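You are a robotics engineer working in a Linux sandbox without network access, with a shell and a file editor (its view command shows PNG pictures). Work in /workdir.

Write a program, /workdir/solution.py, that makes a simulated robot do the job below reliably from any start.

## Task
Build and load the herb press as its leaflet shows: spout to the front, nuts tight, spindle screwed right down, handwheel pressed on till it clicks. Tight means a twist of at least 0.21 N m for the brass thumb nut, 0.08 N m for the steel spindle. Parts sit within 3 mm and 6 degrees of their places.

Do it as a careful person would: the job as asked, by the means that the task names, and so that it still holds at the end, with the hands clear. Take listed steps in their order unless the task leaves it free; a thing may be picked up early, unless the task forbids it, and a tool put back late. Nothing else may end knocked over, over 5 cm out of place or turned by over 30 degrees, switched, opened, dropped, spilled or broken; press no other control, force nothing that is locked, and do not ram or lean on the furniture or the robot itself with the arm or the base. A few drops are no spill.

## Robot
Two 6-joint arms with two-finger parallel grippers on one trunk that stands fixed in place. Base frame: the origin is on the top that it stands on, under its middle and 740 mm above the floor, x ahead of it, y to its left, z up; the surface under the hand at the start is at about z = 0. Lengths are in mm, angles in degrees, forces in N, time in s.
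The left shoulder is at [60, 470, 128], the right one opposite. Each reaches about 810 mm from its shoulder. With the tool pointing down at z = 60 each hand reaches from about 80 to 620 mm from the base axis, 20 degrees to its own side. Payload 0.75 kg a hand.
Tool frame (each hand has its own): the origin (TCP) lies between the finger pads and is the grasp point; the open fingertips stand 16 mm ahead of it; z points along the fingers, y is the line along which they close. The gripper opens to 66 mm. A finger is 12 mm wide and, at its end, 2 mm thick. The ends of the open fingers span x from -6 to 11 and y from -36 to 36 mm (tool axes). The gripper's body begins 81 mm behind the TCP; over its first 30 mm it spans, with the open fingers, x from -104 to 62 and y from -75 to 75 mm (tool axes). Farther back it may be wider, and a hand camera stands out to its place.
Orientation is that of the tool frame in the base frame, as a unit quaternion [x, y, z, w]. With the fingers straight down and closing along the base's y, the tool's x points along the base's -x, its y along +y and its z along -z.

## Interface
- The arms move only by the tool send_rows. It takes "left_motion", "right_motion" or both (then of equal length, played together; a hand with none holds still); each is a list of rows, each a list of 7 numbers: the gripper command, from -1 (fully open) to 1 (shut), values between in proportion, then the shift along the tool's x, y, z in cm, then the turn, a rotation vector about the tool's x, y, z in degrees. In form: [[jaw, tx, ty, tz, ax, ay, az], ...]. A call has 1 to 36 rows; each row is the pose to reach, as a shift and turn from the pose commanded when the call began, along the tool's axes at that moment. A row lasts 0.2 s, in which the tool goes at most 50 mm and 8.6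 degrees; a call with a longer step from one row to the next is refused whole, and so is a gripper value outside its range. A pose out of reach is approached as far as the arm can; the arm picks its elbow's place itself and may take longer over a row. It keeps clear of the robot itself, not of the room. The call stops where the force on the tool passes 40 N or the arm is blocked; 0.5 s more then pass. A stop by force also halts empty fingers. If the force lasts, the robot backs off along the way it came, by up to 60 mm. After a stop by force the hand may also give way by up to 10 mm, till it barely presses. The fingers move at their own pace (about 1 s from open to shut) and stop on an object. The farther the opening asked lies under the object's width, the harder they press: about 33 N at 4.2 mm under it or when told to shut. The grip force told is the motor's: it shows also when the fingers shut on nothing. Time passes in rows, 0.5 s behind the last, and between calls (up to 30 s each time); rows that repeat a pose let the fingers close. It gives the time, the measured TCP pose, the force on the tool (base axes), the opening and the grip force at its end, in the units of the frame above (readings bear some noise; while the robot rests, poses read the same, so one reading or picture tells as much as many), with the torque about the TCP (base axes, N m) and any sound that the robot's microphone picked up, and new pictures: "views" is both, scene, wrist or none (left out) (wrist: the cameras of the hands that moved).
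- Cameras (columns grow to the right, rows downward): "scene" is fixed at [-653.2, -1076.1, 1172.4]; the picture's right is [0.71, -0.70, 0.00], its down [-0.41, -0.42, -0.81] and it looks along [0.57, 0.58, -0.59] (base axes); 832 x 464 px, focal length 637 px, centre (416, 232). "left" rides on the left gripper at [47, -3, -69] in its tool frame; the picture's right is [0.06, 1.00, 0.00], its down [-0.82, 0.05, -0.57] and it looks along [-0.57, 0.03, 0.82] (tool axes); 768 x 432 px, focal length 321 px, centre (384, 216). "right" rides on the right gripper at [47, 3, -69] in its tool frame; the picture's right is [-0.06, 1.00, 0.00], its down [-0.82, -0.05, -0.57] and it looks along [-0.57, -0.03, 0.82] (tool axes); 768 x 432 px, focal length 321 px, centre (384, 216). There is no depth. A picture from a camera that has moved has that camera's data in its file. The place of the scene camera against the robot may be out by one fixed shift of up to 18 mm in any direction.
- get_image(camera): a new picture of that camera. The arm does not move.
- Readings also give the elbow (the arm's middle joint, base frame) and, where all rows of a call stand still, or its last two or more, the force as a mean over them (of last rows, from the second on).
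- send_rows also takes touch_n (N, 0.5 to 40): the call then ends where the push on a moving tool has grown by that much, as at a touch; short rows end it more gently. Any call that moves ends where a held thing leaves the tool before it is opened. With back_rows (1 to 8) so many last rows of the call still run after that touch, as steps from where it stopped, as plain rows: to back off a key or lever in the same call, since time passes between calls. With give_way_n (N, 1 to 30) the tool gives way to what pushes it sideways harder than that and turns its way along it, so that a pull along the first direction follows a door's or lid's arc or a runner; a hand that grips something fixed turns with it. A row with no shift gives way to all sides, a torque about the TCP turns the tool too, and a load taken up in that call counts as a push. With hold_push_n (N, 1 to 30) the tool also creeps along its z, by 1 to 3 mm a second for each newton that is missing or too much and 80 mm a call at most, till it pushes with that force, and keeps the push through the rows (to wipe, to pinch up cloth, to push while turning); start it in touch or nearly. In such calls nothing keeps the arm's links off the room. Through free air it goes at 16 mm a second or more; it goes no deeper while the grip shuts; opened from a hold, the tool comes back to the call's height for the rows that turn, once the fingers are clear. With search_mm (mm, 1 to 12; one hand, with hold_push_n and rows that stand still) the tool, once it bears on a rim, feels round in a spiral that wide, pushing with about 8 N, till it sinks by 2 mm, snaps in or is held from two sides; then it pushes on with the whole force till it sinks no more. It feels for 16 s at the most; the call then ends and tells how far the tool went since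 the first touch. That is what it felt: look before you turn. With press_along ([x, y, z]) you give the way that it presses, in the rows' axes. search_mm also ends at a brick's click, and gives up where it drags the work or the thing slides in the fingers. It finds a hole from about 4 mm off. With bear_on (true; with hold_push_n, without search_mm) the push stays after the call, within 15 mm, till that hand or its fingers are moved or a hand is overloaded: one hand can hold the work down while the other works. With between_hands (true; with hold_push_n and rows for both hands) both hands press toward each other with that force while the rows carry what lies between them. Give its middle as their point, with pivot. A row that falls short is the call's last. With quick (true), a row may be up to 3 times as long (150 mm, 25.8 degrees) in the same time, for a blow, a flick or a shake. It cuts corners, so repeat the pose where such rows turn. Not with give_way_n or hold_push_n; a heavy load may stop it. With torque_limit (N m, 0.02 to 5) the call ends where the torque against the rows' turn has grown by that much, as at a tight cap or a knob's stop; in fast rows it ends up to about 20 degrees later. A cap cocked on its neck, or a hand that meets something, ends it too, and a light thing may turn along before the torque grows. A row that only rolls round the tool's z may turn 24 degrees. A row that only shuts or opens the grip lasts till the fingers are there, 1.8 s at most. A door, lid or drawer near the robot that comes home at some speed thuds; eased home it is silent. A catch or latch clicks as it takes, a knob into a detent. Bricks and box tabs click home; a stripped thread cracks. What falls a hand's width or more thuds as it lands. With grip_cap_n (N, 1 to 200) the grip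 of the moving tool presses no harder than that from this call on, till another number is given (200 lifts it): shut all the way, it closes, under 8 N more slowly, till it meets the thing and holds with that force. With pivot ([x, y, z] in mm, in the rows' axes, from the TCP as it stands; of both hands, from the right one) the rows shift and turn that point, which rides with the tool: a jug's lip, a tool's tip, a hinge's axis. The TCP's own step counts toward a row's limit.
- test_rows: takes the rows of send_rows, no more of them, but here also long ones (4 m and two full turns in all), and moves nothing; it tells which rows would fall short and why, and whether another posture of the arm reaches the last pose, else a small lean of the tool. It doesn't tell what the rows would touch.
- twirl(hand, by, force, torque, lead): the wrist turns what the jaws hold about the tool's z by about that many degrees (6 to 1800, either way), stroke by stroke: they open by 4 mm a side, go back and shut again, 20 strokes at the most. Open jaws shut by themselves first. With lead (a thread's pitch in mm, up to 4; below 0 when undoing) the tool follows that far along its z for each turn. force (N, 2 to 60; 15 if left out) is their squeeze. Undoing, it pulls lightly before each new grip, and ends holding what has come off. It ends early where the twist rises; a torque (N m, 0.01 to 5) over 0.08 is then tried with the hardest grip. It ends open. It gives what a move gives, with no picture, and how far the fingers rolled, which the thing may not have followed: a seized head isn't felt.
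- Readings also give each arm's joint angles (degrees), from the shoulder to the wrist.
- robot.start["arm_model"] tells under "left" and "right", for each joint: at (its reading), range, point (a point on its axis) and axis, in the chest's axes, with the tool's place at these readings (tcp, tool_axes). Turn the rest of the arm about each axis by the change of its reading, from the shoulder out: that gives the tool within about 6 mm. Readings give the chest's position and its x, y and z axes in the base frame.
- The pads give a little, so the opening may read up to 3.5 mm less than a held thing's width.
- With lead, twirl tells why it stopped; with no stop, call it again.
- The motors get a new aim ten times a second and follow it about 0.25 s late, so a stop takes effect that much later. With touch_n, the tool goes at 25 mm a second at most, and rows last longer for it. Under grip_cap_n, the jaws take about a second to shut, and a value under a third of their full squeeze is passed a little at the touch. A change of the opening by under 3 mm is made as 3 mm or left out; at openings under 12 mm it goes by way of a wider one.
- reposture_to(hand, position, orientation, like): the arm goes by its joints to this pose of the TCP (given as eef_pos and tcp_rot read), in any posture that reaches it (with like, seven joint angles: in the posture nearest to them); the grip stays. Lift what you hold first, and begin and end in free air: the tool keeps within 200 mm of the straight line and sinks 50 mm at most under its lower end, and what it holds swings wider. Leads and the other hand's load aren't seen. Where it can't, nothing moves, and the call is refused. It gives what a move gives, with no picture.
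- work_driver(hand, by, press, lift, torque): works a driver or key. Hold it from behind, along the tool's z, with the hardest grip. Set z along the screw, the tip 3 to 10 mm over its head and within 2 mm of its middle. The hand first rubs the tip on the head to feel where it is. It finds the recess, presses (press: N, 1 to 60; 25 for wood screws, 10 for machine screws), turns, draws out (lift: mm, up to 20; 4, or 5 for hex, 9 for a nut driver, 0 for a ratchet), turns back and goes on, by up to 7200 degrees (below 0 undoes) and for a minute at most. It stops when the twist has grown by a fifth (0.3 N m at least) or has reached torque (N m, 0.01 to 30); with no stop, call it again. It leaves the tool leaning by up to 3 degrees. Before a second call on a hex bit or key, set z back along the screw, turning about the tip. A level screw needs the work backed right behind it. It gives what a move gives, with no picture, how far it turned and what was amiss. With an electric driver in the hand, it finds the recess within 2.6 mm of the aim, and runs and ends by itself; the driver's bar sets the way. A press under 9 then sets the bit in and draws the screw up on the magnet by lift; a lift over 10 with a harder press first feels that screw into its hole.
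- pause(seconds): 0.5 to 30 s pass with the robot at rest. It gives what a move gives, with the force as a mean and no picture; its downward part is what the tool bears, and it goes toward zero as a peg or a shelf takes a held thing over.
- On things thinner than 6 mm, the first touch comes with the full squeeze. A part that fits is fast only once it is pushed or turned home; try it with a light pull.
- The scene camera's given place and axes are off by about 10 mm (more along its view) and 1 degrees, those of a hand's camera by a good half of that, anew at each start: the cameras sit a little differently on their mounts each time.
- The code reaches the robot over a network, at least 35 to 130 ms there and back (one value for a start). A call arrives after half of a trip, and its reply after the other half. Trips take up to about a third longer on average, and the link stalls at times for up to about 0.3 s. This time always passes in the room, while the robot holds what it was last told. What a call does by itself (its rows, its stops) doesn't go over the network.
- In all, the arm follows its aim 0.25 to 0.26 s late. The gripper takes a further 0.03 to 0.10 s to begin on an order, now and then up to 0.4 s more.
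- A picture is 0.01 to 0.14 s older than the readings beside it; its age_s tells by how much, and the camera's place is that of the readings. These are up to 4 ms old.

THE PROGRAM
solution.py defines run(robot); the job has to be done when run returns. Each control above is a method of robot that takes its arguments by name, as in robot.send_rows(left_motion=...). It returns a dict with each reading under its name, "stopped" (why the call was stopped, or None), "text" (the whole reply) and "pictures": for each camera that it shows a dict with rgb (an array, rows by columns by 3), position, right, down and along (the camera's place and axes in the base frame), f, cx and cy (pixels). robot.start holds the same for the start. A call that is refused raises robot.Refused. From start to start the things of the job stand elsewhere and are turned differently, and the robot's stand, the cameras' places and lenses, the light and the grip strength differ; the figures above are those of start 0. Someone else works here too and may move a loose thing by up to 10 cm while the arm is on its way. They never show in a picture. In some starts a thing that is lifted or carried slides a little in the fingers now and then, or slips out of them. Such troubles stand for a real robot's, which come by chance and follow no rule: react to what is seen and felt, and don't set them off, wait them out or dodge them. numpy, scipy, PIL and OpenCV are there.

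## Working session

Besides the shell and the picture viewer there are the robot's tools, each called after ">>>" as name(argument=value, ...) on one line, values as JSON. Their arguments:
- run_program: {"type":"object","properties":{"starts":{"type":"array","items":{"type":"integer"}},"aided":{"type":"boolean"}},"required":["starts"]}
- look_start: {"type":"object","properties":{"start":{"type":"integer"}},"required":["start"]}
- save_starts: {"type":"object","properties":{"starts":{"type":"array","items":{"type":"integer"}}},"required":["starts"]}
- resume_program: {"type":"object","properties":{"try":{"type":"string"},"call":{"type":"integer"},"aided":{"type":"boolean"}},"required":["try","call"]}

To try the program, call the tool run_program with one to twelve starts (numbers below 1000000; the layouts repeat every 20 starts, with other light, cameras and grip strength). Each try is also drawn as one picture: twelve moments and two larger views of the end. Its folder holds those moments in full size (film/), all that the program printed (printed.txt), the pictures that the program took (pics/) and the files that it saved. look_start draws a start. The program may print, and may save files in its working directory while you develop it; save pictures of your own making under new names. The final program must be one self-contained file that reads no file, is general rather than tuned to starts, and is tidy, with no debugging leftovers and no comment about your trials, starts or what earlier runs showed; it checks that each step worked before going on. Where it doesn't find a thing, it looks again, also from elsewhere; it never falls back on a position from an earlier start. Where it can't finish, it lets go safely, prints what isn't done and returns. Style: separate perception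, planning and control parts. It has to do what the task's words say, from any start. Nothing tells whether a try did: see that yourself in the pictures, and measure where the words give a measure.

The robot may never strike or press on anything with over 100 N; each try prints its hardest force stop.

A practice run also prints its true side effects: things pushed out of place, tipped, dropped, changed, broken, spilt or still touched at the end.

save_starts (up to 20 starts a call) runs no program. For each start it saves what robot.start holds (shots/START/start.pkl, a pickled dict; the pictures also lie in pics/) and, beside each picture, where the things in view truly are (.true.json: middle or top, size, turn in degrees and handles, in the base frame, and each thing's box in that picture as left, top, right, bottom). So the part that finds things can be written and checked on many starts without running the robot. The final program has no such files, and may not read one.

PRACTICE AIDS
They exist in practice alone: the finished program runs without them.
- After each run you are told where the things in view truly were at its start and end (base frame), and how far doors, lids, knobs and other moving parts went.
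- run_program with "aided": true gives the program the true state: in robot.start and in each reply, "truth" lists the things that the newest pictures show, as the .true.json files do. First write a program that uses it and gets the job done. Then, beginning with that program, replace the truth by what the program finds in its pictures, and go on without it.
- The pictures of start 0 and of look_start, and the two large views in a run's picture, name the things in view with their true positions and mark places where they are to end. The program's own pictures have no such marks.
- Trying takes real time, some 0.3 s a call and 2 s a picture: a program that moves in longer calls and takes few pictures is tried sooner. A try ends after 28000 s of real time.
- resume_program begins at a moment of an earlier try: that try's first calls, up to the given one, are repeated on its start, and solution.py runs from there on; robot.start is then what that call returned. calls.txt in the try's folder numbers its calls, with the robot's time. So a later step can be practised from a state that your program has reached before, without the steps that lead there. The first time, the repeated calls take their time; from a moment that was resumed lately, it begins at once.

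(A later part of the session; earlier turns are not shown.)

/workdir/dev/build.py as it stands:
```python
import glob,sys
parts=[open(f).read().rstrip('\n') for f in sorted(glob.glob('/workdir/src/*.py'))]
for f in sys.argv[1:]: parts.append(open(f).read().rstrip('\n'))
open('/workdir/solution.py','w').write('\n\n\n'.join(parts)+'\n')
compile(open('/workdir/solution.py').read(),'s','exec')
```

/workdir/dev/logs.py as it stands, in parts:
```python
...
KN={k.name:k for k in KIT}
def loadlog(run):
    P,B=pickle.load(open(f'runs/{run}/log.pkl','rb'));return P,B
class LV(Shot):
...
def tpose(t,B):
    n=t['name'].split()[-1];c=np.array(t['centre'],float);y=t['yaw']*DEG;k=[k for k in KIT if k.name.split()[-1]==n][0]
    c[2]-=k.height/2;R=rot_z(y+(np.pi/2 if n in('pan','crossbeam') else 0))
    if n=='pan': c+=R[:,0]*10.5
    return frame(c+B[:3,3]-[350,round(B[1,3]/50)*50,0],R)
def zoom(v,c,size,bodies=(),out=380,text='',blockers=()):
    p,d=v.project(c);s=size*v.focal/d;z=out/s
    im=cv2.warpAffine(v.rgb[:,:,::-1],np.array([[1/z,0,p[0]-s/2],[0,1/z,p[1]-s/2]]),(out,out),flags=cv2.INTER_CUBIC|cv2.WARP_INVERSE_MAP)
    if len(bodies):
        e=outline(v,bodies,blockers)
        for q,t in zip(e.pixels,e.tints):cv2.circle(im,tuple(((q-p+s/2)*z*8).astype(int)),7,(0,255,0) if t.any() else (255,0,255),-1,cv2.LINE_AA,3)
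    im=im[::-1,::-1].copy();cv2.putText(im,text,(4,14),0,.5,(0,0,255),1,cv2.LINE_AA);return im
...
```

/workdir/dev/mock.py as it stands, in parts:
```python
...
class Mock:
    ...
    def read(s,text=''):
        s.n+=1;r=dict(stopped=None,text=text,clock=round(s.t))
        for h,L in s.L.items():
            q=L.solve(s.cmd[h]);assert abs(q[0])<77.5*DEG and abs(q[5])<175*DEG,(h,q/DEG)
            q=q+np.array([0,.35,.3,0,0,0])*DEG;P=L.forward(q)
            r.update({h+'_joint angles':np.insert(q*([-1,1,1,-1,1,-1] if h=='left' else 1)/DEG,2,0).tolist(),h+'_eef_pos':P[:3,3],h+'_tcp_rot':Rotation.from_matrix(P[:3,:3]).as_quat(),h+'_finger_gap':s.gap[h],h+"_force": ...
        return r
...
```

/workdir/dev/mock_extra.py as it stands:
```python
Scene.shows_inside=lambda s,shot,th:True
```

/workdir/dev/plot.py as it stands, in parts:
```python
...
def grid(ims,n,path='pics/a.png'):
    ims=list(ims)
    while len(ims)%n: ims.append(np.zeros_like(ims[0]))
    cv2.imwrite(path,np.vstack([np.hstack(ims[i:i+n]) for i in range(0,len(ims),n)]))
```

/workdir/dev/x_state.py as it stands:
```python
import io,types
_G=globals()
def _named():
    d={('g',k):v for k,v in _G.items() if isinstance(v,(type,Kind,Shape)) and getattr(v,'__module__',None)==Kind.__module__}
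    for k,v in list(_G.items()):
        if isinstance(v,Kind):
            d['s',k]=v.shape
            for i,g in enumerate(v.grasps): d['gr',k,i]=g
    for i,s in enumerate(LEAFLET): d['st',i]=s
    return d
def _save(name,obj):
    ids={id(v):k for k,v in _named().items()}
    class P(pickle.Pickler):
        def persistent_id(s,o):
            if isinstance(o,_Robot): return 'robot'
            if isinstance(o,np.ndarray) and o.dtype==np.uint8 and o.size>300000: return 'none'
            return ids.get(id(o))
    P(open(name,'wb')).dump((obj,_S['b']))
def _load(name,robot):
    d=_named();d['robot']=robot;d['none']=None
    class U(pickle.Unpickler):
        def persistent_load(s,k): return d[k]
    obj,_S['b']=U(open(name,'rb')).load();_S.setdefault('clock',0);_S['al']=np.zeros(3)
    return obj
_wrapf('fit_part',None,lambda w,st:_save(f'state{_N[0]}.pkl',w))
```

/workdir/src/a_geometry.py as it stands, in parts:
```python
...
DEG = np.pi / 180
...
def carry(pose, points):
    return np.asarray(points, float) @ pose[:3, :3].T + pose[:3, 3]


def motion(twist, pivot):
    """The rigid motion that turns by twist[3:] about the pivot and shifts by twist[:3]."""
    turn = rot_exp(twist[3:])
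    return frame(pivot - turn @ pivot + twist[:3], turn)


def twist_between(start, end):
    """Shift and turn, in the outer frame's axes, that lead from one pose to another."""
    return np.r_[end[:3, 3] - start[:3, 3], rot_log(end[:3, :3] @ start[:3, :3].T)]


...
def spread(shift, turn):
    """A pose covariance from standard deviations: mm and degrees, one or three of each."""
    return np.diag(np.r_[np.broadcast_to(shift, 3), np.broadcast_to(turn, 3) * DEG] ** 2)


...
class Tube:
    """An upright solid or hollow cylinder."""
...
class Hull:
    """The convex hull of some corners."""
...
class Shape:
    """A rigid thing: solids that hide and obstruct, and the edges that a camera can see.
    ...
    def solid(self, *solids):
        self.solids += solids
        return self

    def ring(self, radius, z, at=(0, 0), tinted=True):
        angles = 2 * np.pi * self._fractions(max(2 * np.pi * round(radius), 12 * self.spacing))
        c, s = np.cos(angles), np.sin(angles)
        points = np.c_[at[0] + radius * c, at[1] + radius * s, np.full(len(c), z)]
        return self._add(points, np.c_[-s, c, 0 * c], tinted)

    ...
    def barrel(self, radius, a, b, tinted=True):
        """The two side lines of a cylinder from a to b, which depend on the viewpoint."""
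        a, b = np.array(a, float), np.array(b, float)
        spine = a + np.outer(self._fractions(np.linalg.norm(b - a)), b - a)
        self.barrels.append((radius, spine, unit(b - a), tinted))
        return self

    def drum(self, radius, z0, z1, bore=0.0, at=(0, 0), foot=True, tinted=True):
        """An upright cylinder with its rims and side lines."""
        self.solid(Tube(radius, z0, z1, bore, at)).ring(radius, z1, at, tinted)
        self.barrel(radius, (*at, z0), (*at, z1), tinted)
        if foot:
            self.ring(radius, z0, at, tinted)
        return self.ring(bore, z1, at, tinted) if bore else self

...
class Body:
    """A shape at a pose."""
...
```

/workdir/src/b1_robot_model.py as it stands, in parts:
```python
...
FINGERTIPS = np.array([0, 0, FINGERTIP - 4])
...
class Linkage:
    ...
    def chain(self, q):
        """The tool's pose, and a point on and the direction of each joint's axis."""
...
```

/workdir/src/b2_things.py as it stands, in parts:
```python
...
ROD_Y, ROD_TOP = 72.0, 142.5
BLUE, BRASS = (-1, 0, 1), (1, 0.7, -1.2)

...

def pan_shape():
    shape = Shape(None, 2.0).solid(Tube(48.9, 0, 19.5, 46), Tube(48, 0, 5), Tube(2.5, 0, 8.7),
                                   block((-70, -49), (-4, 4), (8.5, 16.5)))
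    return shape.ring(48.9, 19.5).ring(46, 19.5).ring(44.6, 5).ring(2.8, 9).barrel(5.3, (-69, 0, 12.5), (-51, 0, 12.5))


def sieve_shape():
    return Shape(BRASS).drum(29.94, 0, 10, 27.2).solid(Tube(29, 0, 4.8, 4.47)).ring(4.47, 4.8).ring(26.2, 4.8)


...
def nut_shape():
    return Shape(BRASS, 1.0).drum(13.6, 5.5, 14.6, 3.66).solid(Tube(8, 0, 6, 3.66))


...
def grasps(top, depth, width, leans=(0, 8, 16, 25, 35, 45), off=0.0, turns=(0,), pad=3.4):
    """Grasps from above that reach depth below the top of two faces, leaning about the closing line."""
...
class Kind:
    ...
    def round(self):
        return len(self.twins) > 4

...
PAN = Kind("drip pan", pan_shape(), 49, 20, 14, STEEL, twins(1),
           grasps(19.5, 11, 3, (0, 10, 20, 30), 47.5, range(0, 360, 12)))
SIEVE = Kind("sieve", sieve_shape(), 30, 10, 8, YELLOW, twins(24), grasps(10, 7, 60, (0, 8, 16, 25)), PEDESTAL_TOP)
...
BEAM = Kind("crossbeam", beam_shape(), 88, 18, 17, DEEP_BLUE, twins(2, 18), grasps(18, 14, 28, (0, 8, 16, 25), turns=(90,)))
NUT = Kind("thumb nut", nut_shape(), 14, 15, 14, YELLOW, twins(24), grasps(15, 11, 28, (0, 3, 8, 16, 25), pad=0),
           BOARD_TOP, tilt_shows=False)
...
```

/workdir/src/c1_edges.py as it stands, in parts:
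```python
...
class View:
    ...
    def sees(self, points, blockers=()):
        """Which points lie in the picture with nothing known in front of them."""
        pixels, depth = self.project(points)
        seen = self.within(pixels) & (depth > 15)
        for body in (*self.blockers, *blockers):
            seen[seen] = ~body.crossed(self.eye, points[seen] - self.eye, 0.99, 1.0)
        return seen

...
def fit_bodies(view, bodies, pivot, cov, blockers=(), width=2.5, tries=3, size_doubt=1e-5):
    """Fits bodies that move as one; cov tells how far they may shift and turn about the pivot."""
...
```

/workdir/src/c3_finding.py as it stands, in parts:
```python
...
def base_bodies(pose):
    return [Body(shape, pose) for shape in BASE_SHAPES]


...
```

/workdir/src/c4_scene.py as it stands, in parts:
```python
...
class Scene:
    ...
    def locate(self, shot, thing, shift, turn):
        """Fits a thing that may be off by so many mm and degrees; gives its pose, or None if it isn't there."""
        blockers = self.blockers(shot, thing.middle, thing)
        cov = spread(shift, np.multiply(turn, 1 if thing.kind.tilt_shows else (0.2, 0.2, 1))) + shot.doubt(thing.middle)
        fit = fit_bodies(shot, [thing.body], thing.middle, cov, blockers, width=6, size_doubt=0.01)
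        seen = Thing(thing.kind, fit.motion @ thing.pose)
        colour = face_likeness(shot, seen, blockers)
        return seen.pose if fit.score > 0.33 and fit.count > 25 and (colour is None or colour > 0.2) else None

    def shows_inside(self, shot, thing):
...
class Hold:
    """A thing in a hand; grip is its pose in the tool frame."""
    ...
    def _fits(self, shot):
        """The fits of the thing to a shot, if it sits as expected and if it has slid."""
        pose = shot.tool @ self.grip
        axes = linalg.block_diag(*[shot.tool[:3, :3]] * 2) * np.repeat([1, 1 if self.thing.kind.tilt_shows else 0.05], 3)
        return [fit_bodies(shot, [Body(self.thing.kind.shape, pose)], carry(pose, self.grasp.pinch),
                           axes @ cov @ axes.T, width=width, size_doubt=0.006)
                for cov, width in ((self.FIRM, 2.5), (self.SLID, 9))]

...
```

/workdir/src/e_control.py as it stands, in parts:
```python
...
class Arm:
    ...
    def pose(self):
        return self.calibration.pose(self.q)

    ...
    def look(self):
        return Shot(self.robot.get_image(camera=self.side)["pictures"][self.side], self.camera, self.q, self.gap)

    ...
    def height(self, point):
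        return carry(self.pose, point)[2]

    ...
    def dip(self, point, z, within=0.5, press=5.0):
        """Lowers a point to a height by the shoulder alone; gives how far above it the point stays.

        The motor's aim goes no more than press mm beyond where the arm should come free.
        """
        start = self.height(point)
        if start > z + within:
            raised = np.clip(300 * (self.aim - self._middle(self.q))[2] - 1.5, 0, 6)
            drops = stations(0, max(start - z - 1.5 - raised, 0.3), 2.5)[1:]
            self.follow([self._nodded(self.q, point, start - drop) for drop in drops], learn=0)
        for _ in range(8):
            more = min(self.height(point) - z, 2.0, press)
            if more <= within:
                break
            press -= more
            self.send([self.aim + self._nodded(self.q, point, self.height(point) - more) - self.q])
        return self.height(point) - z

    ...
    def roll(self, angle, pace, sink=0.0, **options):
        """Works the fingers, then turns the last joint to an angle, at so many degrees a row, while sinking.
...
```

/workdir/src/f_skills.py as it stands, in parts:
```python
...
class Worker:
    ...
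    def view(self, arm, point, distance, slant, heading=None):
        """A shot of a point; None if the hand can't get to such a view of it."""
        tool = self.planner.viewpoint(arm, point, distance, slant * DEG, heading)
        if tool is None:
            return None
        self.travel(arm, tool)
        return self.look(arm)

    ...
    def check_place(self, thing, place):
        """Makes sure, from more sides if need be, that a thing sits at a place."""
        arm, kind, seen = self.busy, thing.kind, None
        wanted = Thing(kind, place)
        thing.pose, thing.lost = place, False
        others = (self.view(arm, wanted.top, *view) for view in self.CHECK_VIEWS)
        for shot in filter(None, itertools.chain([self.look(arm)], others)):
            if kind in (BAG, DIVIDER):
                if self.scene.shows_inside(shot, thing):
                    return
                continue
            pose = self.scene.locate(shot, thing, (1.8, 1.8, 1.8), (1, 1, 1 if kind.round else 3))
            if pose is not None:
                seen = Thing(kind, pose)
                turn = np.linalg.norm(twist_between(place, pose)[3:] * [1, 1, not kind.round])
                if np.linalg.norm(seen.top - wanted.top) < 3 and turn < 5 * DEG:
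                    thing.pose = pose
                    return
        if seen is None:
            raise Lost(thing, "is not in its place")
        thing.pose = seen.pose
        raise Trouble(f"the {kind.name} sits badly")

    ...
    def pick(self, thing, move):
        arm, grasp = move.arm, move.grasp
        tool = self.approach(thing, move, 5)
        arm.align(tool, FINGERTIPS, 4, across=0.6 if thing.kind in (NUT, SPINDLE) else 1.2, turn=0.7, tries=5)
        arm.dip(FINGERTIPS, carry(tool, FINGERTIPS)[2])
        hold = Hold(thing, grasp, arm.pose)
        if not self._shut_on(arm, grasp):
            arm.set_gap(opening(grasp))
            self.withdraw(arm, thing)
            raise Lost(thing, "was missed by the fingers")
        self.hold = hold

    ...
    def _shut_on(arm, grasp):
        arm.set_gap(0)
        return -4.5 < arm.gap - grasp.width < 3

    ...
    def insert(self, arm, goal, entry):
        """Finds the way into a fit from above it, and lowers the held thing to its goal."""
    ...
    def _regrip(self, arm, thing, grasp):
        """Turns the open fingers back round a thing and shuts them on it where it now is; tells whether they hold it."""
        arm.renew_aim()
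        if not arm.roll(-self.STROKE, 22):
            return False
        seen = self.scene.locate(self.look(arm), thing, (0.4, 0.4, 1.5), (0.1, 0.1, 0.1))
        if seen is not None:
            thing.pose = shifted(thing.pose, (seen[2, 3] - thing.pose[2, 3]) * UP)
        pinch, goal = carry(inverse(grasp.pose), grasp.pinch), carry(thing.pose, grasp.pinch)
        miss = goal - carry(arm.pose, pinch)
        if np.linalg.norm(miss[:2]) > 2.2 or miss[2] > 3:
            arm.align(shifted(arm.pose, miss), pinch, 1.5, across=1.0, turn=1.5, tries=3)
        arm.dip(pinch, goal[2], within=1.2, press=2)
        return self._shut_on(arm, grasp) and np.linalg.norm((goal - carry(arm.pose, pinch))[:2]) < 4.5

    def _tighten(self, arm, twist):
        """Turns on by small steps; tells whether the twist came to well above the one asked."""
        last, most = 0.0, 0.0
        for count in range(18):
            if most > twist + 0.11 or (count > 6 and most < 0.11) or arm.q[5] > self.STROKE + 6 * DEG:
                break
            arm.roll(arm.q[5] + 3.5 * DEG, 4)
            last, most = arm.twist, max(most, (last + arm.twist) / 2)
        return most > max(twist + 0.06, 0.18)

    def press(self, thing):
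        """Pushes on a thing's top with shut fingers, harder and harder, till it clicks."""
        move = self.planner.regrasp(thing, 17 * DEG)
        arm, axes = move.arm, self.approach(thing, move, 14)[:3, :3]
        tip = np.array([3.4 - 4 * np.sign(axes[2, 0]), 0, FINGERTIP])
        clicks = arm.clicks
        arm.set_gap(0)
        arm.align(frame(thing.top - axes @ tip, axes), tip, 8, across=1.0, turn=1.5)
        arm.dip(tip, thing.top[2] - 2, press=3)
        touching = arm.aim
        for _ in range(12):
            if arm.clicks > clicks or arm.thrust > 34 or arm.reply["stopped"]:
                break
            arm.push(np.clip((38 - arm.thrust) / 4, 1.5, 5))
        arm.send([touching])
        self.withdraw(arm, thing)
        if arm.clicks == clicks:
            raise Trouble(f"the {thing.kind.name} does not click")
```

View /workdir/pics/a.png

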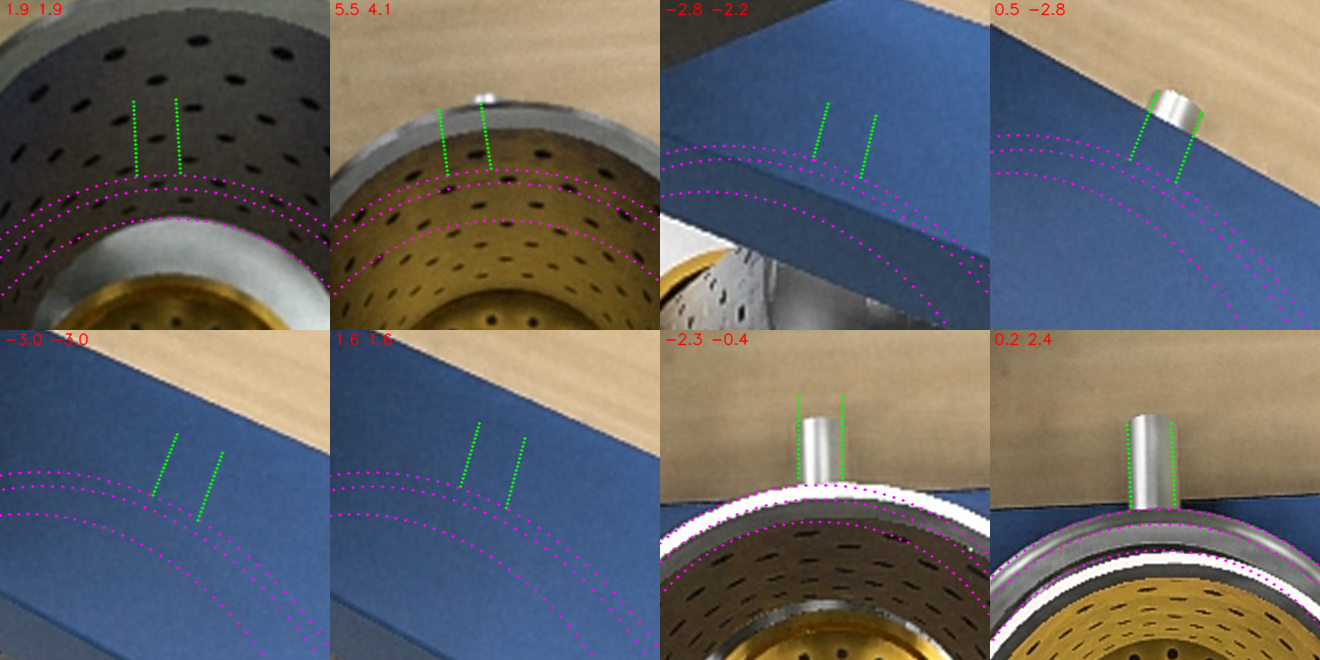

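```bash
cd /workdir && cat runs/032_*/trace.txt | grep " dip to" | sed -E 's/.*short (-?[0-9.]+) .*F \[.*, (-?[0-9.]+)\]/\1 \2/' | python3 -c "
import sys,numpy as np
a=np.loadtxt(sys.stdin)
for lo,hi in((-9,-1),(-1,.55),(.55,1.3),(1.3,2.5),(2.5,4),(4,30)):
    b=a[(a[:,0]>lo)&(a[:,0]<=hi)];print(lo,hi,len(b),np.percentile(b[:,1],[0,10,50,90,100]).round(1) if len(b) else '')
"; grep -A32 "==== #337" runs/032_start7/trace.txt | grep -E "dip|align" | sed -E "s/ +/ /g" | cut -c1-140;  grep -A75 "==== #555" runs/032_start7/trace.txt | grep -E "dip|stroke|tight|locate" | sed -E "s/ +/ /g; s/pic[0-9]+ [0-9.]+\/[0-9]+( \[[^]]*\])?//" | cut -c1-140
```

```text
-9 -1 51 [-3.2 -1.7 -0.1  1.4  7.2]
-1 0.55 95 [-2.3 -1.2  0.1  1.5  7.2]
0.55 1.3 14 [-1.1 -0.8  0.6  6.7 12.8]
1.3 2.5 10 [-0.2 -0.   0.8  1.5  1.6]
2.5 4 18 [-0.9  0.1  0.8 14.1 29.6]
4 30 4 [1.4 1.5 1.9 6.  7.6]
 #341 align True off [-0.5 0.1 0.0 0.1 -0.0 0.2] h5.7 [-35 1 120 52 31 -75]
 #342 align True off [-0.7 0.4 0.0 0.2 0.1 0.2] h5.8 [-35 1 120 52 31 -75]
 #343 align True off [-1.1 -0.5 0.0 -0.1 -0.1 -0.1] h3.0 
 #345 dip to 92.1 short -0.7 xy [-1.5 -1.2] F [-0.6, 0.5, 1.4]
 #351 align True off [-0.2 0.7 0.0 0.3 -0.1 -0.2] h2.8 [-68 35 49 18 54 -28]
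 #354 align True off [-0.1 -0.4 0.0 -0.2 0.1 0.2] h3.9 
 #357 dip to 136.5 short -2.9 xy [0.0 0.0] F [-1.2, 4.8, -1.9]
 #358 dip to 113.6 short 0.7 xy [-0.6 -0.2] F [2.7, -6.2, 0.5]
 #359 dip to 94.3 short 3.2 xy [0.4 -0.2] F [0.8, -3.8, -0.9]
 #361 dip to 77.5 short 3.8 xy [0.7 0.1] F [-0.2, -0.1, 1.5]
 #363 dip to 61.3 short 4.1 xy [0.3 -0.0] F [0.1, -2.0, 1.4]
 #365 align True off [0.7 1.5 0.0 0.2 0.1 0.2] h3.1 [-68 34 49 18 54 -28]
 #371 align True off [0.0 0.3 0.0 0.0 0.1 0.0] h5.7 
 #373 dip to 136.5 short -0.5 xy [0.0 0.6] F [-1.6, 4.6, -1.4]
 #374 dip to 116.0 short 0.4 xy [1.0 -0.0] F [2.3, -5.6, 0.7]
 #375 dip to 96.4 short 0.9 xy [-0.1 0.7] F [2.9, -6.0, 0.6]
 #377 dip to 77.3 short 4.5 xy [0.0 0.1] F [1.3, -1.3, 2.1]
 #383 align True off [0.3 0.8 0.0 0.2 -0.0 0.2] h4.3 [-68 34 51 20 52 -29]
 #391 align False off [0.2 -0.5 0.0 -0.2 -0.0 -0.0] h4.2 
 #395 dip to 136.5 short 0.4 xy [0.4 -0.0] F [-1.0, 2.5, 1.3]
 #396 dip to 116.9 short 1.1 xy [0.6 -0.2] F [2.2, -6.2, 0.1]
 #397 dip to 98.0 short -0.5 xy [0.3 0.4] F [2.1, -3.0, 1.8]
 #559  locate thumb nut 0.62/171 [45.8 281.6 10.2][-0.0 0.0 -60.0] err[-1.2 0.6 -0.3] true[47 281 18] tilt 0
 #561  locate thumb nut 0.59/172 [45.7 281.8 10.2][-0.0 0.0 -60.0] err[-1.3 0.8 -0.3] true[47 281 18] tilt 0
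 #568 dip to 18.2 short -2.6 xy [-2.2 1.0] F [-1.8, 2.0, 0.2]
 #578 dip to -1.5 short 0.7 xy [-1.0 0.6] F [-0.8, 2.9, 5.3]
 #584  locate thumb nut 0.54/175 [-136.5 43.7 -0.0][-0.0 -0.0 120.0] err[0.5 -0.3 -0.5] true[-137 44 8] tilt 0
 #586  locate thumb nut 0.51/175 [-136.5 43.8 0.1][-0.1 -0.0 120.0] err[0.5 -0.2 -0.4] true[-137 44 8] tilt 0
 #592 dip to 8.1 short -0.4 xy [0.4 0.3] F [0.0, -0.8, 0.1]
 #607 dip to 137.5 short -1.1 xy [0.2 0.9] F [0.1, 0.1, 1.3]
 #610  locate thumb nut 0.51/175 [-0.3 -71.7 136.6][0.0 0.0 -0.0] err[-0.3 0.3 -0.9] true[0 -72 145] tilt 0
 #613  locate thumb nut 0.52/174 [-0.8 -72.1 138.0][0.0 0.0 45.0] err[-0.8 -0.1 0.5] true[0 -72 145] tilt 0
 #615  locate thumb nut 0.49/174 [-0.8 -72.2 138.2][0.0 0.0 45.0] err[-0.8 -0.2 0.7] true[0 -72 145] tilt 0
 #619 dip to 146.2 short -0.6 xy [-1.0 0.0] F [-1.6, -2.0, -0.4]
 #621 stroke True 159 0.02 gap 26.2 [0.6 -71.0 157.2] F [1.1, 0.9, 1.7]
 #624  locate thumb nut 0.32/174 None
 #624 dip to 146.6 short -1.1 xy [1.4 0.2] F [-0.8, -0.6, 0.3]
 #626 stroke True 159 0.00 gap 26.4 [0.4 -71.2 155.0] F [1.0, 0.2, -0.4]
 #629  locate thumb nut 0.33/173 None
 #629 dip to 145.5 short -1.8 xy [0.7 0.7] F [-0.4, 1.6, 0.3]
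 #631 stroke True 159 0.01 gap 26.4 [0.4 -71.6 153.2] F [0.6, -0.3, -0.2]
 #634  locate thumb nut 0.33/174 None
 #634 dip to 144.4 short -2.4 xy [0.7 -0.1] F [-0.1, -0.1, 0.3]
 #636 stroke True 160 0.05 gap 26.8 [0.0 -72.2 151.7] F [1.4, 0.0, 2.6]
 #639  locate thumb nut 0.33/173 None
 #639 dip to 143.3 short -2.2 xy [0.8 0.7] F [-0.4, -1.0, -0.7]
 #641 stroke True 160 0.02 gap 26.8 [0.4 -71.9 150.7] F [0.0, -0.5, 5.6]
 #644  locate thumb nut 0.34/174 [-0.0 -72.2 131.0][0.0 0.1 45.0] err[0.0 -0.2 -1.5] true[0 -72 140] tilt 0
 #644 dip to 140.5 short -1.2 xy [1.3 0.7] F [0.5, 0.6, 0.1]
 #646 stroke True 160 -0.01 gap 27.0 [0.5 -71.6 148.8] F [0.2, 0.6, 5.1]
 #649  locate thumb nut 0.35/174 [-0.2 -72.4 129.2][0.0 0.1 45.0] err[-0.2 -0.4 -2.3] true[0 -72 139] tilt 0
 #649 dip to 138.7 short -1.0 xy [1.4 0.6] F [0.9, 1.1, 0.3]
 #651 stroke True 160 0.02 gap 26.8 [0.5 -71.3 147.5] F [1.5, 0.0, 2.0]
 #654  locate thumb nut 0.36/174 [-0.2 -72.2 128.2][0.0 0.1 45.0] err[-0.2 -0.2 -2.3] true[0 -72 138] tilt 0
 #654 dip to 137.7 short -1.7 xy [0.9 -0.0] F [-1.0, -1.1, 0.6]
 #656 stroke False -59 -0.18 gap 26.6 [-0.3 -71.5 146.5] F [-2.0, -1.5, 0.2]
 -58:0.17 -55:0.32 -52:0.34 tight True
 #664 TROUBLE the thumb nut is not tight
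 #665  locate thumb nut 0.41/174 [0.8 -71.6 130.9][0.0 0.0 -0.0] err[0.8 0.5 1.4] true[0 -72 137] tilt 0
 #669  locate thumb nut 0.60/173 [-0.6 -72.1 130.1][0.0 -0.0 60.0] err[-0.6 -0.1 0.6] true[0 -72 137] tilt 0
 #671  locate thumb nut 0.54/173 [-0.6 -72.1 129.7][0.0 -0.0 60.0] err[-0.6 -0.1 0.2] true[0 -72 137] tilt 0
 #677 dip to 137.7 short 0.3 xy [0.3 0.5] F [0.3, -0.6, 1.0]
```

```bash
cd /workdir && export OMP_NUM_THREADS=1 && cat > dev/t4.py <<'E'
from logs import *
def mk(tint,top=True,side=True,foot=True,R=13.6,z1=14.6,z0=5.5,bore=3.66,ripple=0,inner=None):
    s=Shape(tint,1.0,ripple).solid(Tube(R,z0,z1,bore),Tube(8,0,6,3.66)).ring(R,z1,tinted=top).barrel(R,(0,0,z0),(0,0,z1),side).ring(R,z0,tinted=foot).ring(bore,z1,tinted=top)
    return s.ring(*inner,tinted=False) if inner else s
M={'old':NUT.shape,'plain':mk(None),'top':mk(BRASS,False),'rip':mk(BRASS,ripple=.15),'plainrip':mk(None,ripple=.15),'hue':mk((1,.3,-1.3))}
D=[];cnt={}
for r in ['032_start3','032_start7','026_start1']:
    P,B=loadlog(r)
    for i,p in enumerate(P):
        if i<18 or 'things' not in p: continue
        for t in [t for t in p['truth'] or [] if 'nut' in t['name'] and t['tilt']<2]:
            Q=tpose(t,B);eye=(p['tool']@p['mount'])[:3,3]
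            if np.linalg.norm(eye-Q[:3,3])>170: continue
            v=LV(p)
            if not v.sees(carry(Q,[(0,0,15)])).all(): continue
            inp=np.linalg.norm(Q[:2,3]-B[:2,3])<90;tag='h' if p['gap']<30 else 'p' if inp else 't'
            bl=[Body(KN[n].shape,T) for n,T in p['things'] if 'nut' not in n and np.linalg.norm(T[:3,3]-Q[:3,3])<130]+base_bodies(B)
            D.append((v,Q,tag,bl,r,i))
tags=np.array([d[2] for d in D]);ims=[]
for n,S in M.items():
    E=[]
    for v,Q,tag,bl,r,i in D:
        f=fit_bodies(v,[Body(S,Q)],Q[:3,3],spread((1,1,1.5),.1),bl,width=6,size_doubt=.01);E.append([f.score,*twist_between(Q,f.motion@Q)[:3]])
        if n=='old' and tag=='p' and len(ims)<8 and i%5==0: ims.append(zoom(v,carry(Q,(0,0,10)),45,[Body(S,f.motion@Q)],340,f'{f.score:.2f} {E[-1][3]:.1f}',bl))
    E=np.array(E)
    print(n,*[f'| {t} {(tags==t).sum()} sc{np.percentile(E[tags==t,0],[0,50])} xy{np.percentile(np.hypot(*E[tags==t,1:3].T),[50,95]).round(1)} z{np.percentile(E[tags==t,3],[5,50,95]).round(1)}' for t in 'tph'])
grid(ims,4)
E
timeout 570 python3 dev/t4.py
```

```text
old | t 19 sc[0.51 0.6 ] xy[1.  1.3] z[-1.  -0.4  0. ] | p 71 sc[0.29 0.36] xy[0.4 0.9] z[-1.3 -0.2  1. ] | h 15 sc[0.26 0.39] xy[0.9 1.5] z[-1.8 -1.2  0.1]
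plain | t 19 sc[0.48 0.6 ] xy[1.  1.4] z[-1.3 -0.5 -0. ] | p 71 sc[0.48 0.59] xy[0.6 0.9] z[-0.5  0.1  0.5] | h 15 sc[0.46 0.52] xy[1.  1.4] z[-1.4 -0.4  0.3]
top | t 19 sc[0.49 0.6 ] xy[1.  1.3] z[-1.2 -0.4 -0. ] | p 71 sc[0.45 0.53] xy[0.5 0.8] z[-0.4  0.1  0.5] | h 15 sc[0.43 0.48] xy[0.9 1.5] z[-1.7 -1.1  0.2]
rip | t 19 sc[0.56 0.64] xy[1.  1.3] z[-1.  -0.4 -0. ] | p 71 sc[0.32 0.42] xy[0.4 0.8] z[-1.3 -0.2  0.9] | h 15 sc[0.3  0.48] xy[0.9 1.4] z[-1.9 -1.2  0.1]
plainrip | t 19 sc[0.53 0.65] xy[1.  1.4] z[-1.3 -0.6 -0.1] | p 71 sc[0.53 0.65] xy[0.5 0.8] z[-0.6  0.1  0.5] | h 15 sc[0.52 0.6 ] xy[0.9 1.4] z[-1.4 -0.5  0.2]
hue | t 19 sc[0.52 0.59] xy[1.  1.3] z[-0.7 -0.3  0.3] | p 71 sc[0.28 0.37] xy[0.4 0.7] z[-1.1 -0.5  0.6] | h 15 sc[0.28 0.41] xy[0.8 1.5] z[-1.8 -0.9 -0. ]
```

View /workdir/pics/a.png

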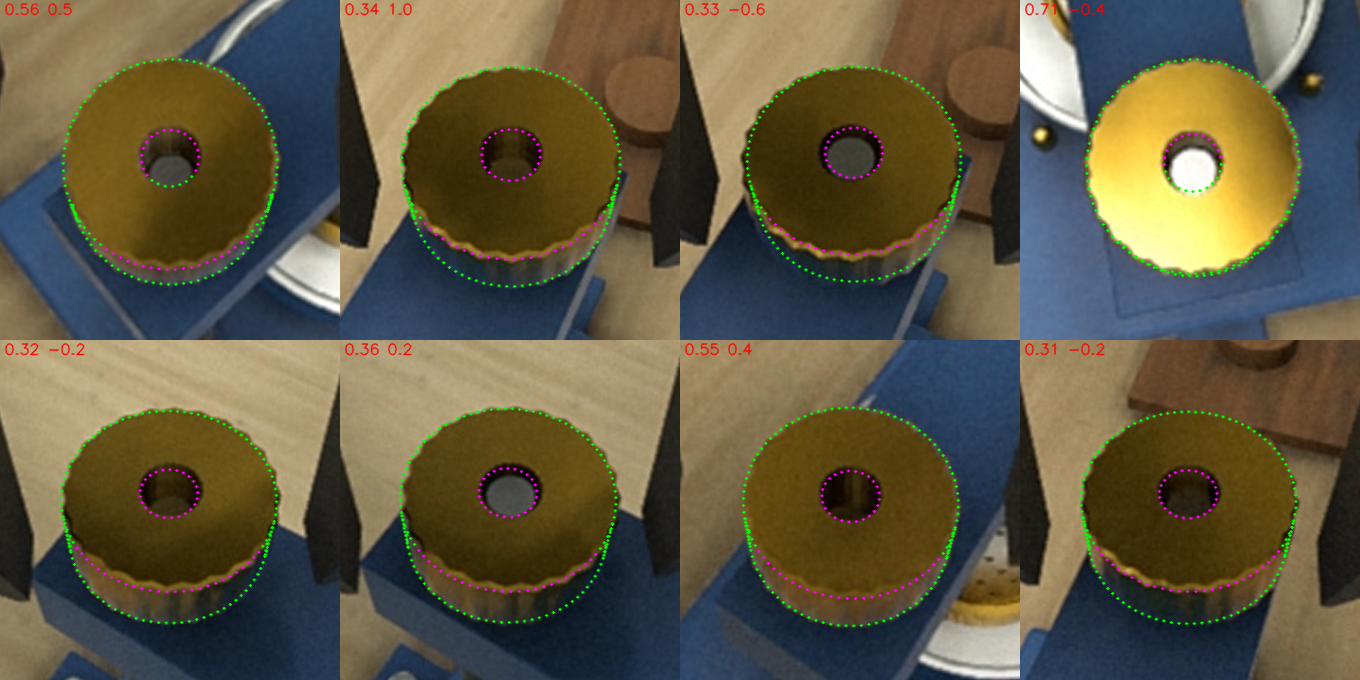

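```bash
cd /workdir && python3 - <<'E'
import sys;sys.path.insert(0,'dev');from ed import sub
sub('b2_',("def pan_shape","def sieve_shape"),'''def pan_shape():
    spout = Hull([(x, 4.6 * math.cos(a), 11 + 4.6 * math.sin(a)) for x in (-72, -49) for a in np.arange(8) * np.pi / 4])
    shape = Shape(BLUE, 2.0).solid(Tube(48.9, 0, 19.5, 46), Tube(48, 0, 5), Tube(2.5, 0, 8.7), spout)
    for radius, z in ((48.9, 19.5), (46, 19.5), (44.6, 5), (2.8, 9)):
        shape.ring(radius, z, tinted=False)
    return shape.barrel(4.6, (-70, 0, 11), (-52, 0, 11))


''',"return Shape(BRASS, 1.0).drum(13.6","return Shape(None, 1.0, ripple=0.15).drum(13.6",
"grasps(19.5, 11, 3, (0, 10, 20, 30), 47.5, range(0, 360, 12)))","grasps(19.5, 11, 3, (0, 10, 20, 30), 47.5, range(120, 421, 12)))",
"grasps(15, 11, 28,","grasps(15, 9.5, 28,",
"BLUE, BRASS = (-1, 0, 1), (1, 0.7, -1.2)","BLUE = (-1, 0, 1)","Shape(BRASS)","Shape((1, 0.7, -1.2))")
sub('c4_','''        return seen.pose if fit.score > 0.33 and fit.count > 25 and (colour is None or colour > 0.2) else None
''','''        enough = 0.33 if colour is None else np.interp(colour, (0, 0.35), (0.37, 0.24))
        return seen.pose if fit.score > enough and fit.count > 25 else None
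''',
'''        return [fit_bodies(shot, [Body(self.thing.kind.shape, pose)], carry(pose, self.grasp.pinch),
                           axes @ cov @ axes.T, width=width, size_doubt=0.006)
''','''        pinch = carry(pose, self.grasp.pinch)
        spin = 2 * DEG * np.r_[np.cross(pose[:3, 2], pinch - pose[:3, 3]), pose[:3, 2]] * (not self.thing.kind.round)
        return [fit_bodies(shot, [Body(self.thing.kind.shape, pose)], pinch,
                           axes @ cov @ axes.T + np.outer(spin, spin), width=width, size_doubt=0.006)
''')
sub('e_','''            more = min(self.height(point) - z, 2.0, press)
            if more <= within:
                break
''','''            above = self.height(point) - z
            more = min(above, 2.0, press)
            if above <= within or more < 0.3 or self.thrust > 14:
                break
''')
sub('f_','''        others = (self.view(arm, wanted.top, *view) for view in self.CHECK_VIEWS)
        for shot in filter(None, itertools.chain([self.look(arm)], others)):
''','''        others = (self.view(arm, wanted.top, *view) for view in self.CHECK_VIEWS)
        for shot in filter(None, itertools.chain([] if kind is PAN else [self.look(arm)], others)):
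''',"and turn < 5 * DEG:","and turn < 3.5 * DEG:",
'''        arm.dip(FINGERTIPS, carry(tool, FINGERTIPS)[2])
        hold = Hold(thing, grasp, arm.pose)
        if not self._shut_on(arm, grasp):
''','''        short = arm.dip(FINGERTIPS, carry(tool, FINGERTIPS)[2])
        hold = Hold(thing, grasp, arm.pose)
        if short > 3 or not self._shut_on(arm, grasp):
''',"or miss[2] > 3:","or miss[2] > 2.2:",
('''        last, most = 0.0, 0.0
''','''    def press('''),'''        last, most, slipping = 0.0, 0.0, 0
        for count in range(14):
            if most > twist + 0.11 or slipping > 2 or (count > 6 and most < 0.11) or arm.q[5] > self.STROKE + 6 * DEG:
                break
            arm.roll(arm.q[5] + 3.5 * DEG, 4)
            last, mean = arm.twist, (last + arm.twist) / 2
            slipping = slipping + 1 if most > max(mean, enough) else 0
            most = max(most, mean)
        return most > enough

''',"        last, most, slipping = 0.0, 0.0, 0\n","        enough, last, most, slipping = max(twist + 0.06, 0.18), 0.0, 0.0, 0\n")
E
python3 - <<'E'
import re
s=open('/workdir/dev/mock.py').read();print(s)
E
```

```text
# logic-only test: python3 dev/mock.py [-l] layouts...
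import sys,os,glob,pickle,time,traceback
G={'__name__':'sol'};sys.modules['sol']=type(sys)('sol');G=sys.modules['sol'].__dict__
for f in sorted(glob.glob('/workdir/src/*.py')): exec(compile(open(f).read(),f,'exec'),G)
globals().update({k:v for k,v in G.items() if not k.startswith('__')})
class Mock:
    class Refused(Exception): pass
    def __init__(s):
        s.L={h:Linkage((60,470*g,128)) for h,g in(('left',1),('right',-1))};s.tau=0;s.k=0;s.n=0;s.pics=0;s.t=0
        s.cmd={h:frame((300,110*g,275),FINGERS_DOWN) for h,g in(('left',1),('right',-1))};s.gap=dict(left=66.,right=66.);s.width=0
        s.start={**s.read(),'chest position':[0,0,128],'arm_model':{h:dict(point=[0,[60,470*g,0]]) for h,g in(('left',1),('right',-1))}}
    def read(s,text=''):
        s.n+=1;r=dict(stopped=None,text=text,clock=round(s.t))
        for h,L in s.L.items():
            q=L.solve(s.cmd[h]);assert abs(q[0])<77.5*DEG and abs(q[5])<175*DEG,(h,q/DEG)
            q=q+np.array([0,.35,.3,0,0,0])*DEG;P=L.forward(q)
            r.update({h+'_joint angles':np.insert(q*([-1,1,1,-1,1,-1] if h=='left' else 1)/DEG,2,0).tolist(),h+'_eef_pos':P[:3,3],h+'_tcp_rot':Rotation.from_matrix(P[:3,:3]).as_quat(),h+'_finger_gap':s.gap[h],h+"_force":[0,0,0],h+"_grip_force":0,h+"_moment":[0,0,s.tau]})
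        return r
    def send_rows(s,left_motion=None,right_motion=None,**k):
        h,m=('left',left_motion) if left_motion else('right',right_motion);r=m[-1];s.t+=.5+.2*len(m)
        s.cmd[h]=s.cmd[h]@frame(np.array(r[1:4])*10,rot_exp(np.array(r[4:])*DEG));s.gap[h]=max((1-r[0])*33,s.width-1);r=s.read('snap' if s.gap[h]>0 or 1 else '')
        if 'torque_limit' in k:
            s.k+=1
            if s.k%4==0: s.tau=.5;r['stopped']='torque';s.cmd[h]=s.cmd[h]@frame(rotation=rot_z(-1));r.update({a:b for a,b in s.read().items() if a!='stopped'})
        return r
    def reposture_to(s,hand,position,orientation,like=None): s.cmd[hand]=frame(position,Rotation.from_quat(orientation).as_matrix());return s.read()
    def get_image(s,camera): s.pics+=1;return {**s.read(),'pictures':{camera:dict(rgb=np.zeros((432,768,3),'u1'),f=321,cx=384,cy=216)}}
    def twirl(s,hand,**k): s.gap[hand]=s.width+8;return s.read(MOCK_TWIRL)
    def pause(s,seconds): return s.read()
MOCK_TWIRL='tight torque'
def load(n):
    B,T,M=pickle.load(open(f'/workdir/scenes/{n}.pkl','rb'));S=Scene(B);K={k.name:k for k in KIT};S.things=[Thing(K[a],p) for a,p in T];S.table=TableMap.__new__(TableMap);S.table.__dict__.update(M);return S
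G['first_scene']=lambda sweeps:load(N);Scene.sight=lambda s,shot:False;Scene.locate=lambda s,shot,th,*a,**k:th.pose.copy()
Hold._fits=lambda s,shot:[Fit(np.eye(4),None,.6,1,100)]*2
Arm._lead=lambda s,q,rising:-np.array([0,.35,.3,0,0,0])*DEG+np.where(rising,s.lead_trim[True],s.lead_trim[False])
_pick=Worker.pick
def pick(s,th,m,*a,**k):
    R.width=m.grasp.width;out.append(f'{th.kind.name.split()[-1][:4]}:{m.arm.side[0]}{m.grasp.lean/DEG:.0f}'+('' if m.final else f'@{m.goal[0,3]:.0f},{m.goal[1,3]:.0f}'));return _pick(s,th,m,*a,**k)
Worker.pick=pick
if os.path.exists('/workdir/dev/mock_extra.py'): exec(open('/workdir/dev/mock_extra.py').read())
if '-l' in sys.argv: os.chdir('/tmp');exec(compile(open('/workdir/dev/x_log.py').read(),'x_log','exec'),G)
for N in [a for a in sys.argv[1:] if a[0]!='-']:
    R=Mock();out=[];t0=time.time()
    try: G['run'](R)
    except Exception: print(traceback.format_exc()[-900:])
    print(N,' '.join(out),'calls',R.n,'pics',R.pics,'t',round(R.t),'cpu',round(time.time()-t0),flush=True)
```

```bash
cd /workdir && export OMP_NUM_THREADS=1 && timeout 500 python3 dev/mock.py -l 3 15 && python3 dev/build.py dev/x_log.py dev/x_state.py
```

```text
The press is built and loaded.
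3 pan:l10 siev:l0 cyli:r-16 bag:r16 divi:l0 bag:r16 ram:r16 pill:l0 pill:l25 cros:r25 nut:l-3 nut:l0 nut:l-16 nut:r0 spin:l-91@163,325 spin:l45 spin:l0 hand:l8 calls 543 pics 130 t 691 cpu 8
The press is built and loaded.
15 pan:r0 siev:l8 cyli:r0 bag:r0 divi:l16 bag:r0 ram:r0 pill:l16 pill:l45 cros:r-16 nut:l0 nut:l0 nut:l3@215,-5 nut:r3 nut:r0 spin:l25 spin:r0 hand:l25 calls 547 pics 130 t 695 cpu 7
```

>>> run_program(starts=[23,20], aided=true)

```text
start 23: the program ran to its end; ended at 1332 s after 843 calls; force stops 0; side effects: none; picture: runs/033_start23/film.png
truly, at the start (base frame, mm): drip pan middle [461.0, 59.0, 10.0], turned 170.0 degrees; brass sieve middle [337.0, 310.0, 27.0], turned -80.0 degrees; perforated cylinder middle [299.0, -123.0, 30.0], turned 78.0 degrees; herb bag middle [221.0, -127.0, 10.0], turned -120.0 degrees; white divider middle [351.0, 231.0, 25.0], turned -80.0 degrees; herb bag middle [469.0, -159.0, 10.0], turned -103.0 degrees; steel ram middle [531.0, -228.0, 15.0], turned -165.0 degrees; black pillar middle [472.0, 333.0, 59.0], turned -80.0 degrees; black pillar middle [482.0, 277.0, 59.0], turned -80.0 degrees; blue crossbeam middle [139.0, -79.0, 9.0], turned 101.0 degrees; brass thumb nut middle [407.0, 329.0, 18.0], turned -80.0 degrees; brass thumb nut middle [416.0, 280.0, 18.0], turned -80.0 degrees; steel spindle middle [449.0, 152.0, 11.0], turned 135.0 degrees; red handwheel middle [145.0, 192.0, 9.0], turned -36.0 degrees; green sprayer middle [280.0, -405.0, 46.0], turned -59.0 degrees; green sprayer middle [280.0, -455.0, 46.0], turned -28.0 degrees
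truly, at the end (base frame, mm): drip pan middle [339.0, 50.0, 24.0], turned -90.0 degrees; brass sieve middle [349.0, 50.0, 23.0], turned 174.0 degrees; perforated cylinder middle [349.0, 51.0, 53.0], turned -131.0 degrees; steel ram middle [348.0, 51.0, 83.0], turned -150.0 degrees; black pillar middle [350.0, 123.0, 63.0], turned -110.0 degrees; black pillar middle [350.0, -22.0, 63.0], turned -126.0 degrees; blue crossbeam middle [349.0, 50.0, 121.0], turned 90.0 degrees; brass thumb nut middle [350.0, 122.0, 137.0], turned -129.0 degrees; brass thumb nut middle [350.0, -22.0, 137.0], turned 22.0 degrees; steel spindle middle [349.0, 50.0, 137.0], turned -72.0 degrees; red handwheel middle [349.0, 50.0, 173.0], turned -66.0 degrees; green sprayer middle [280.0, -455.0, 46.0], turned -28.0 degrees; green sprayer middle [230.0, -455.0, 46.0], turned 65.0 degrees; green sprayer middle [280.0, -405.0, 46.0], turned -59.0 degrees; green sprayer middle [280.0, -505.0, 46.0], turned 3.0 degrees; green sprayer middle [230.0, -405.0, 46.0], turned 34.0 degrees
Trying again: the herb bag slipped from the fingers.
Trying again: the left arm was stopped: None.
The press is built and loaded.

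start 20: the program ran to its end; ended at 1261 s after 823 calls; force stops 0; side effects: none; picture: runs/033_start20/film.png
truly, at the start (base frame, mm): drip pan middle [142.0, -177.0, 10.0], turned -128.0 degrees; brass sieve middle [348.0, 334.0, 27.0], turned -92.0 degrees; perforated cylinder middle [261.0, -24.0, 30.0], turned 30.0 degrees; herb bag middle [474.0, 65.0, 10.0], turned 128.0 degrees; white divider middle [346.0, 254.0, 25.0], turned -92.0 degrees; herb bag middle [475.0, -361.0, 10.0], turned -87.0 degrees; steel ram middle [305.0, -103.0, 15.0], turned 4.0 degrees; black pillar middle [485.0, 330.0, 59.0], turned -92.0 degrees; black pillar middle [483.0, 273.0, 59.0], turned -92.0 degrees; blue crossbeam middle [406.0, -154.0, 9.0], turned -103.0 degrees; brass thumb nut middle [420.0, 339.0, 18.0], turned -92.0 degrees; brass thumb nut middle [419.0, 289.0, 18.0], turned -92.0 degrees; steel spindle middle [425.0, 234.0, 47.0], turned -92.0 degrees; red handwheel middle [176.0, 199.0, 9.0], turned 58.0 degrees; wooden parts board middle [409.0, 287.0, 20.0], turned -92.0 degrees; green sprayer middle [280.0, -405.0, 46.0], turned -59.0 degrees
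truly, at the end (base frame, mm): drip pan middle [338.0, 50.0, 24.0], turned -91.0 degrees; brass sieve middle [348.0, 51.0, 23.0], turned -107.0 degrees; perforated cylinder middle [348.0, 52.0, 53.0], turned 14.0 degrees; steel ram middle [348.0, 51.0, 83.0], turned 34.0 degrees; black pillar middle [350.0, 122.0, 63.0], turned -122.0 degrees; black pillar middle [349.0, -22.0, 63.0], turned -120.0 degrees; blue crossbeam middle [349.0, 50.0, 121.0], turned 90.0 degrees; brass thumb nut middle [350.0, 122.0, 137.0], turned -140.0 degrees; brass thumb nut middle [350.0, -22.0, 137.0], turned -80.0 degrees; steel spindle middle [349.0, 50.0, 137.0], turned -122.0 degrees; red handwheel middle [349.0, 50.0, 173.0], turned 65.0 degrees; green sprayer middle [280.0, -455.0, 46.0], turned -28.0 degrees; green sprayer middle [230.0, -455.0, 46.0], turned 65.0 degrees; green sprayer middle [280.0, -405.0, 46.0], turned -59.0 degrees; green sprayer middle [280.0, -505.0, 46.0], turned 3.0 degrees; green sprayer middle [230.0, -405.0, 46.0], turned 34.0 degrees
The press is built and loaded.
```

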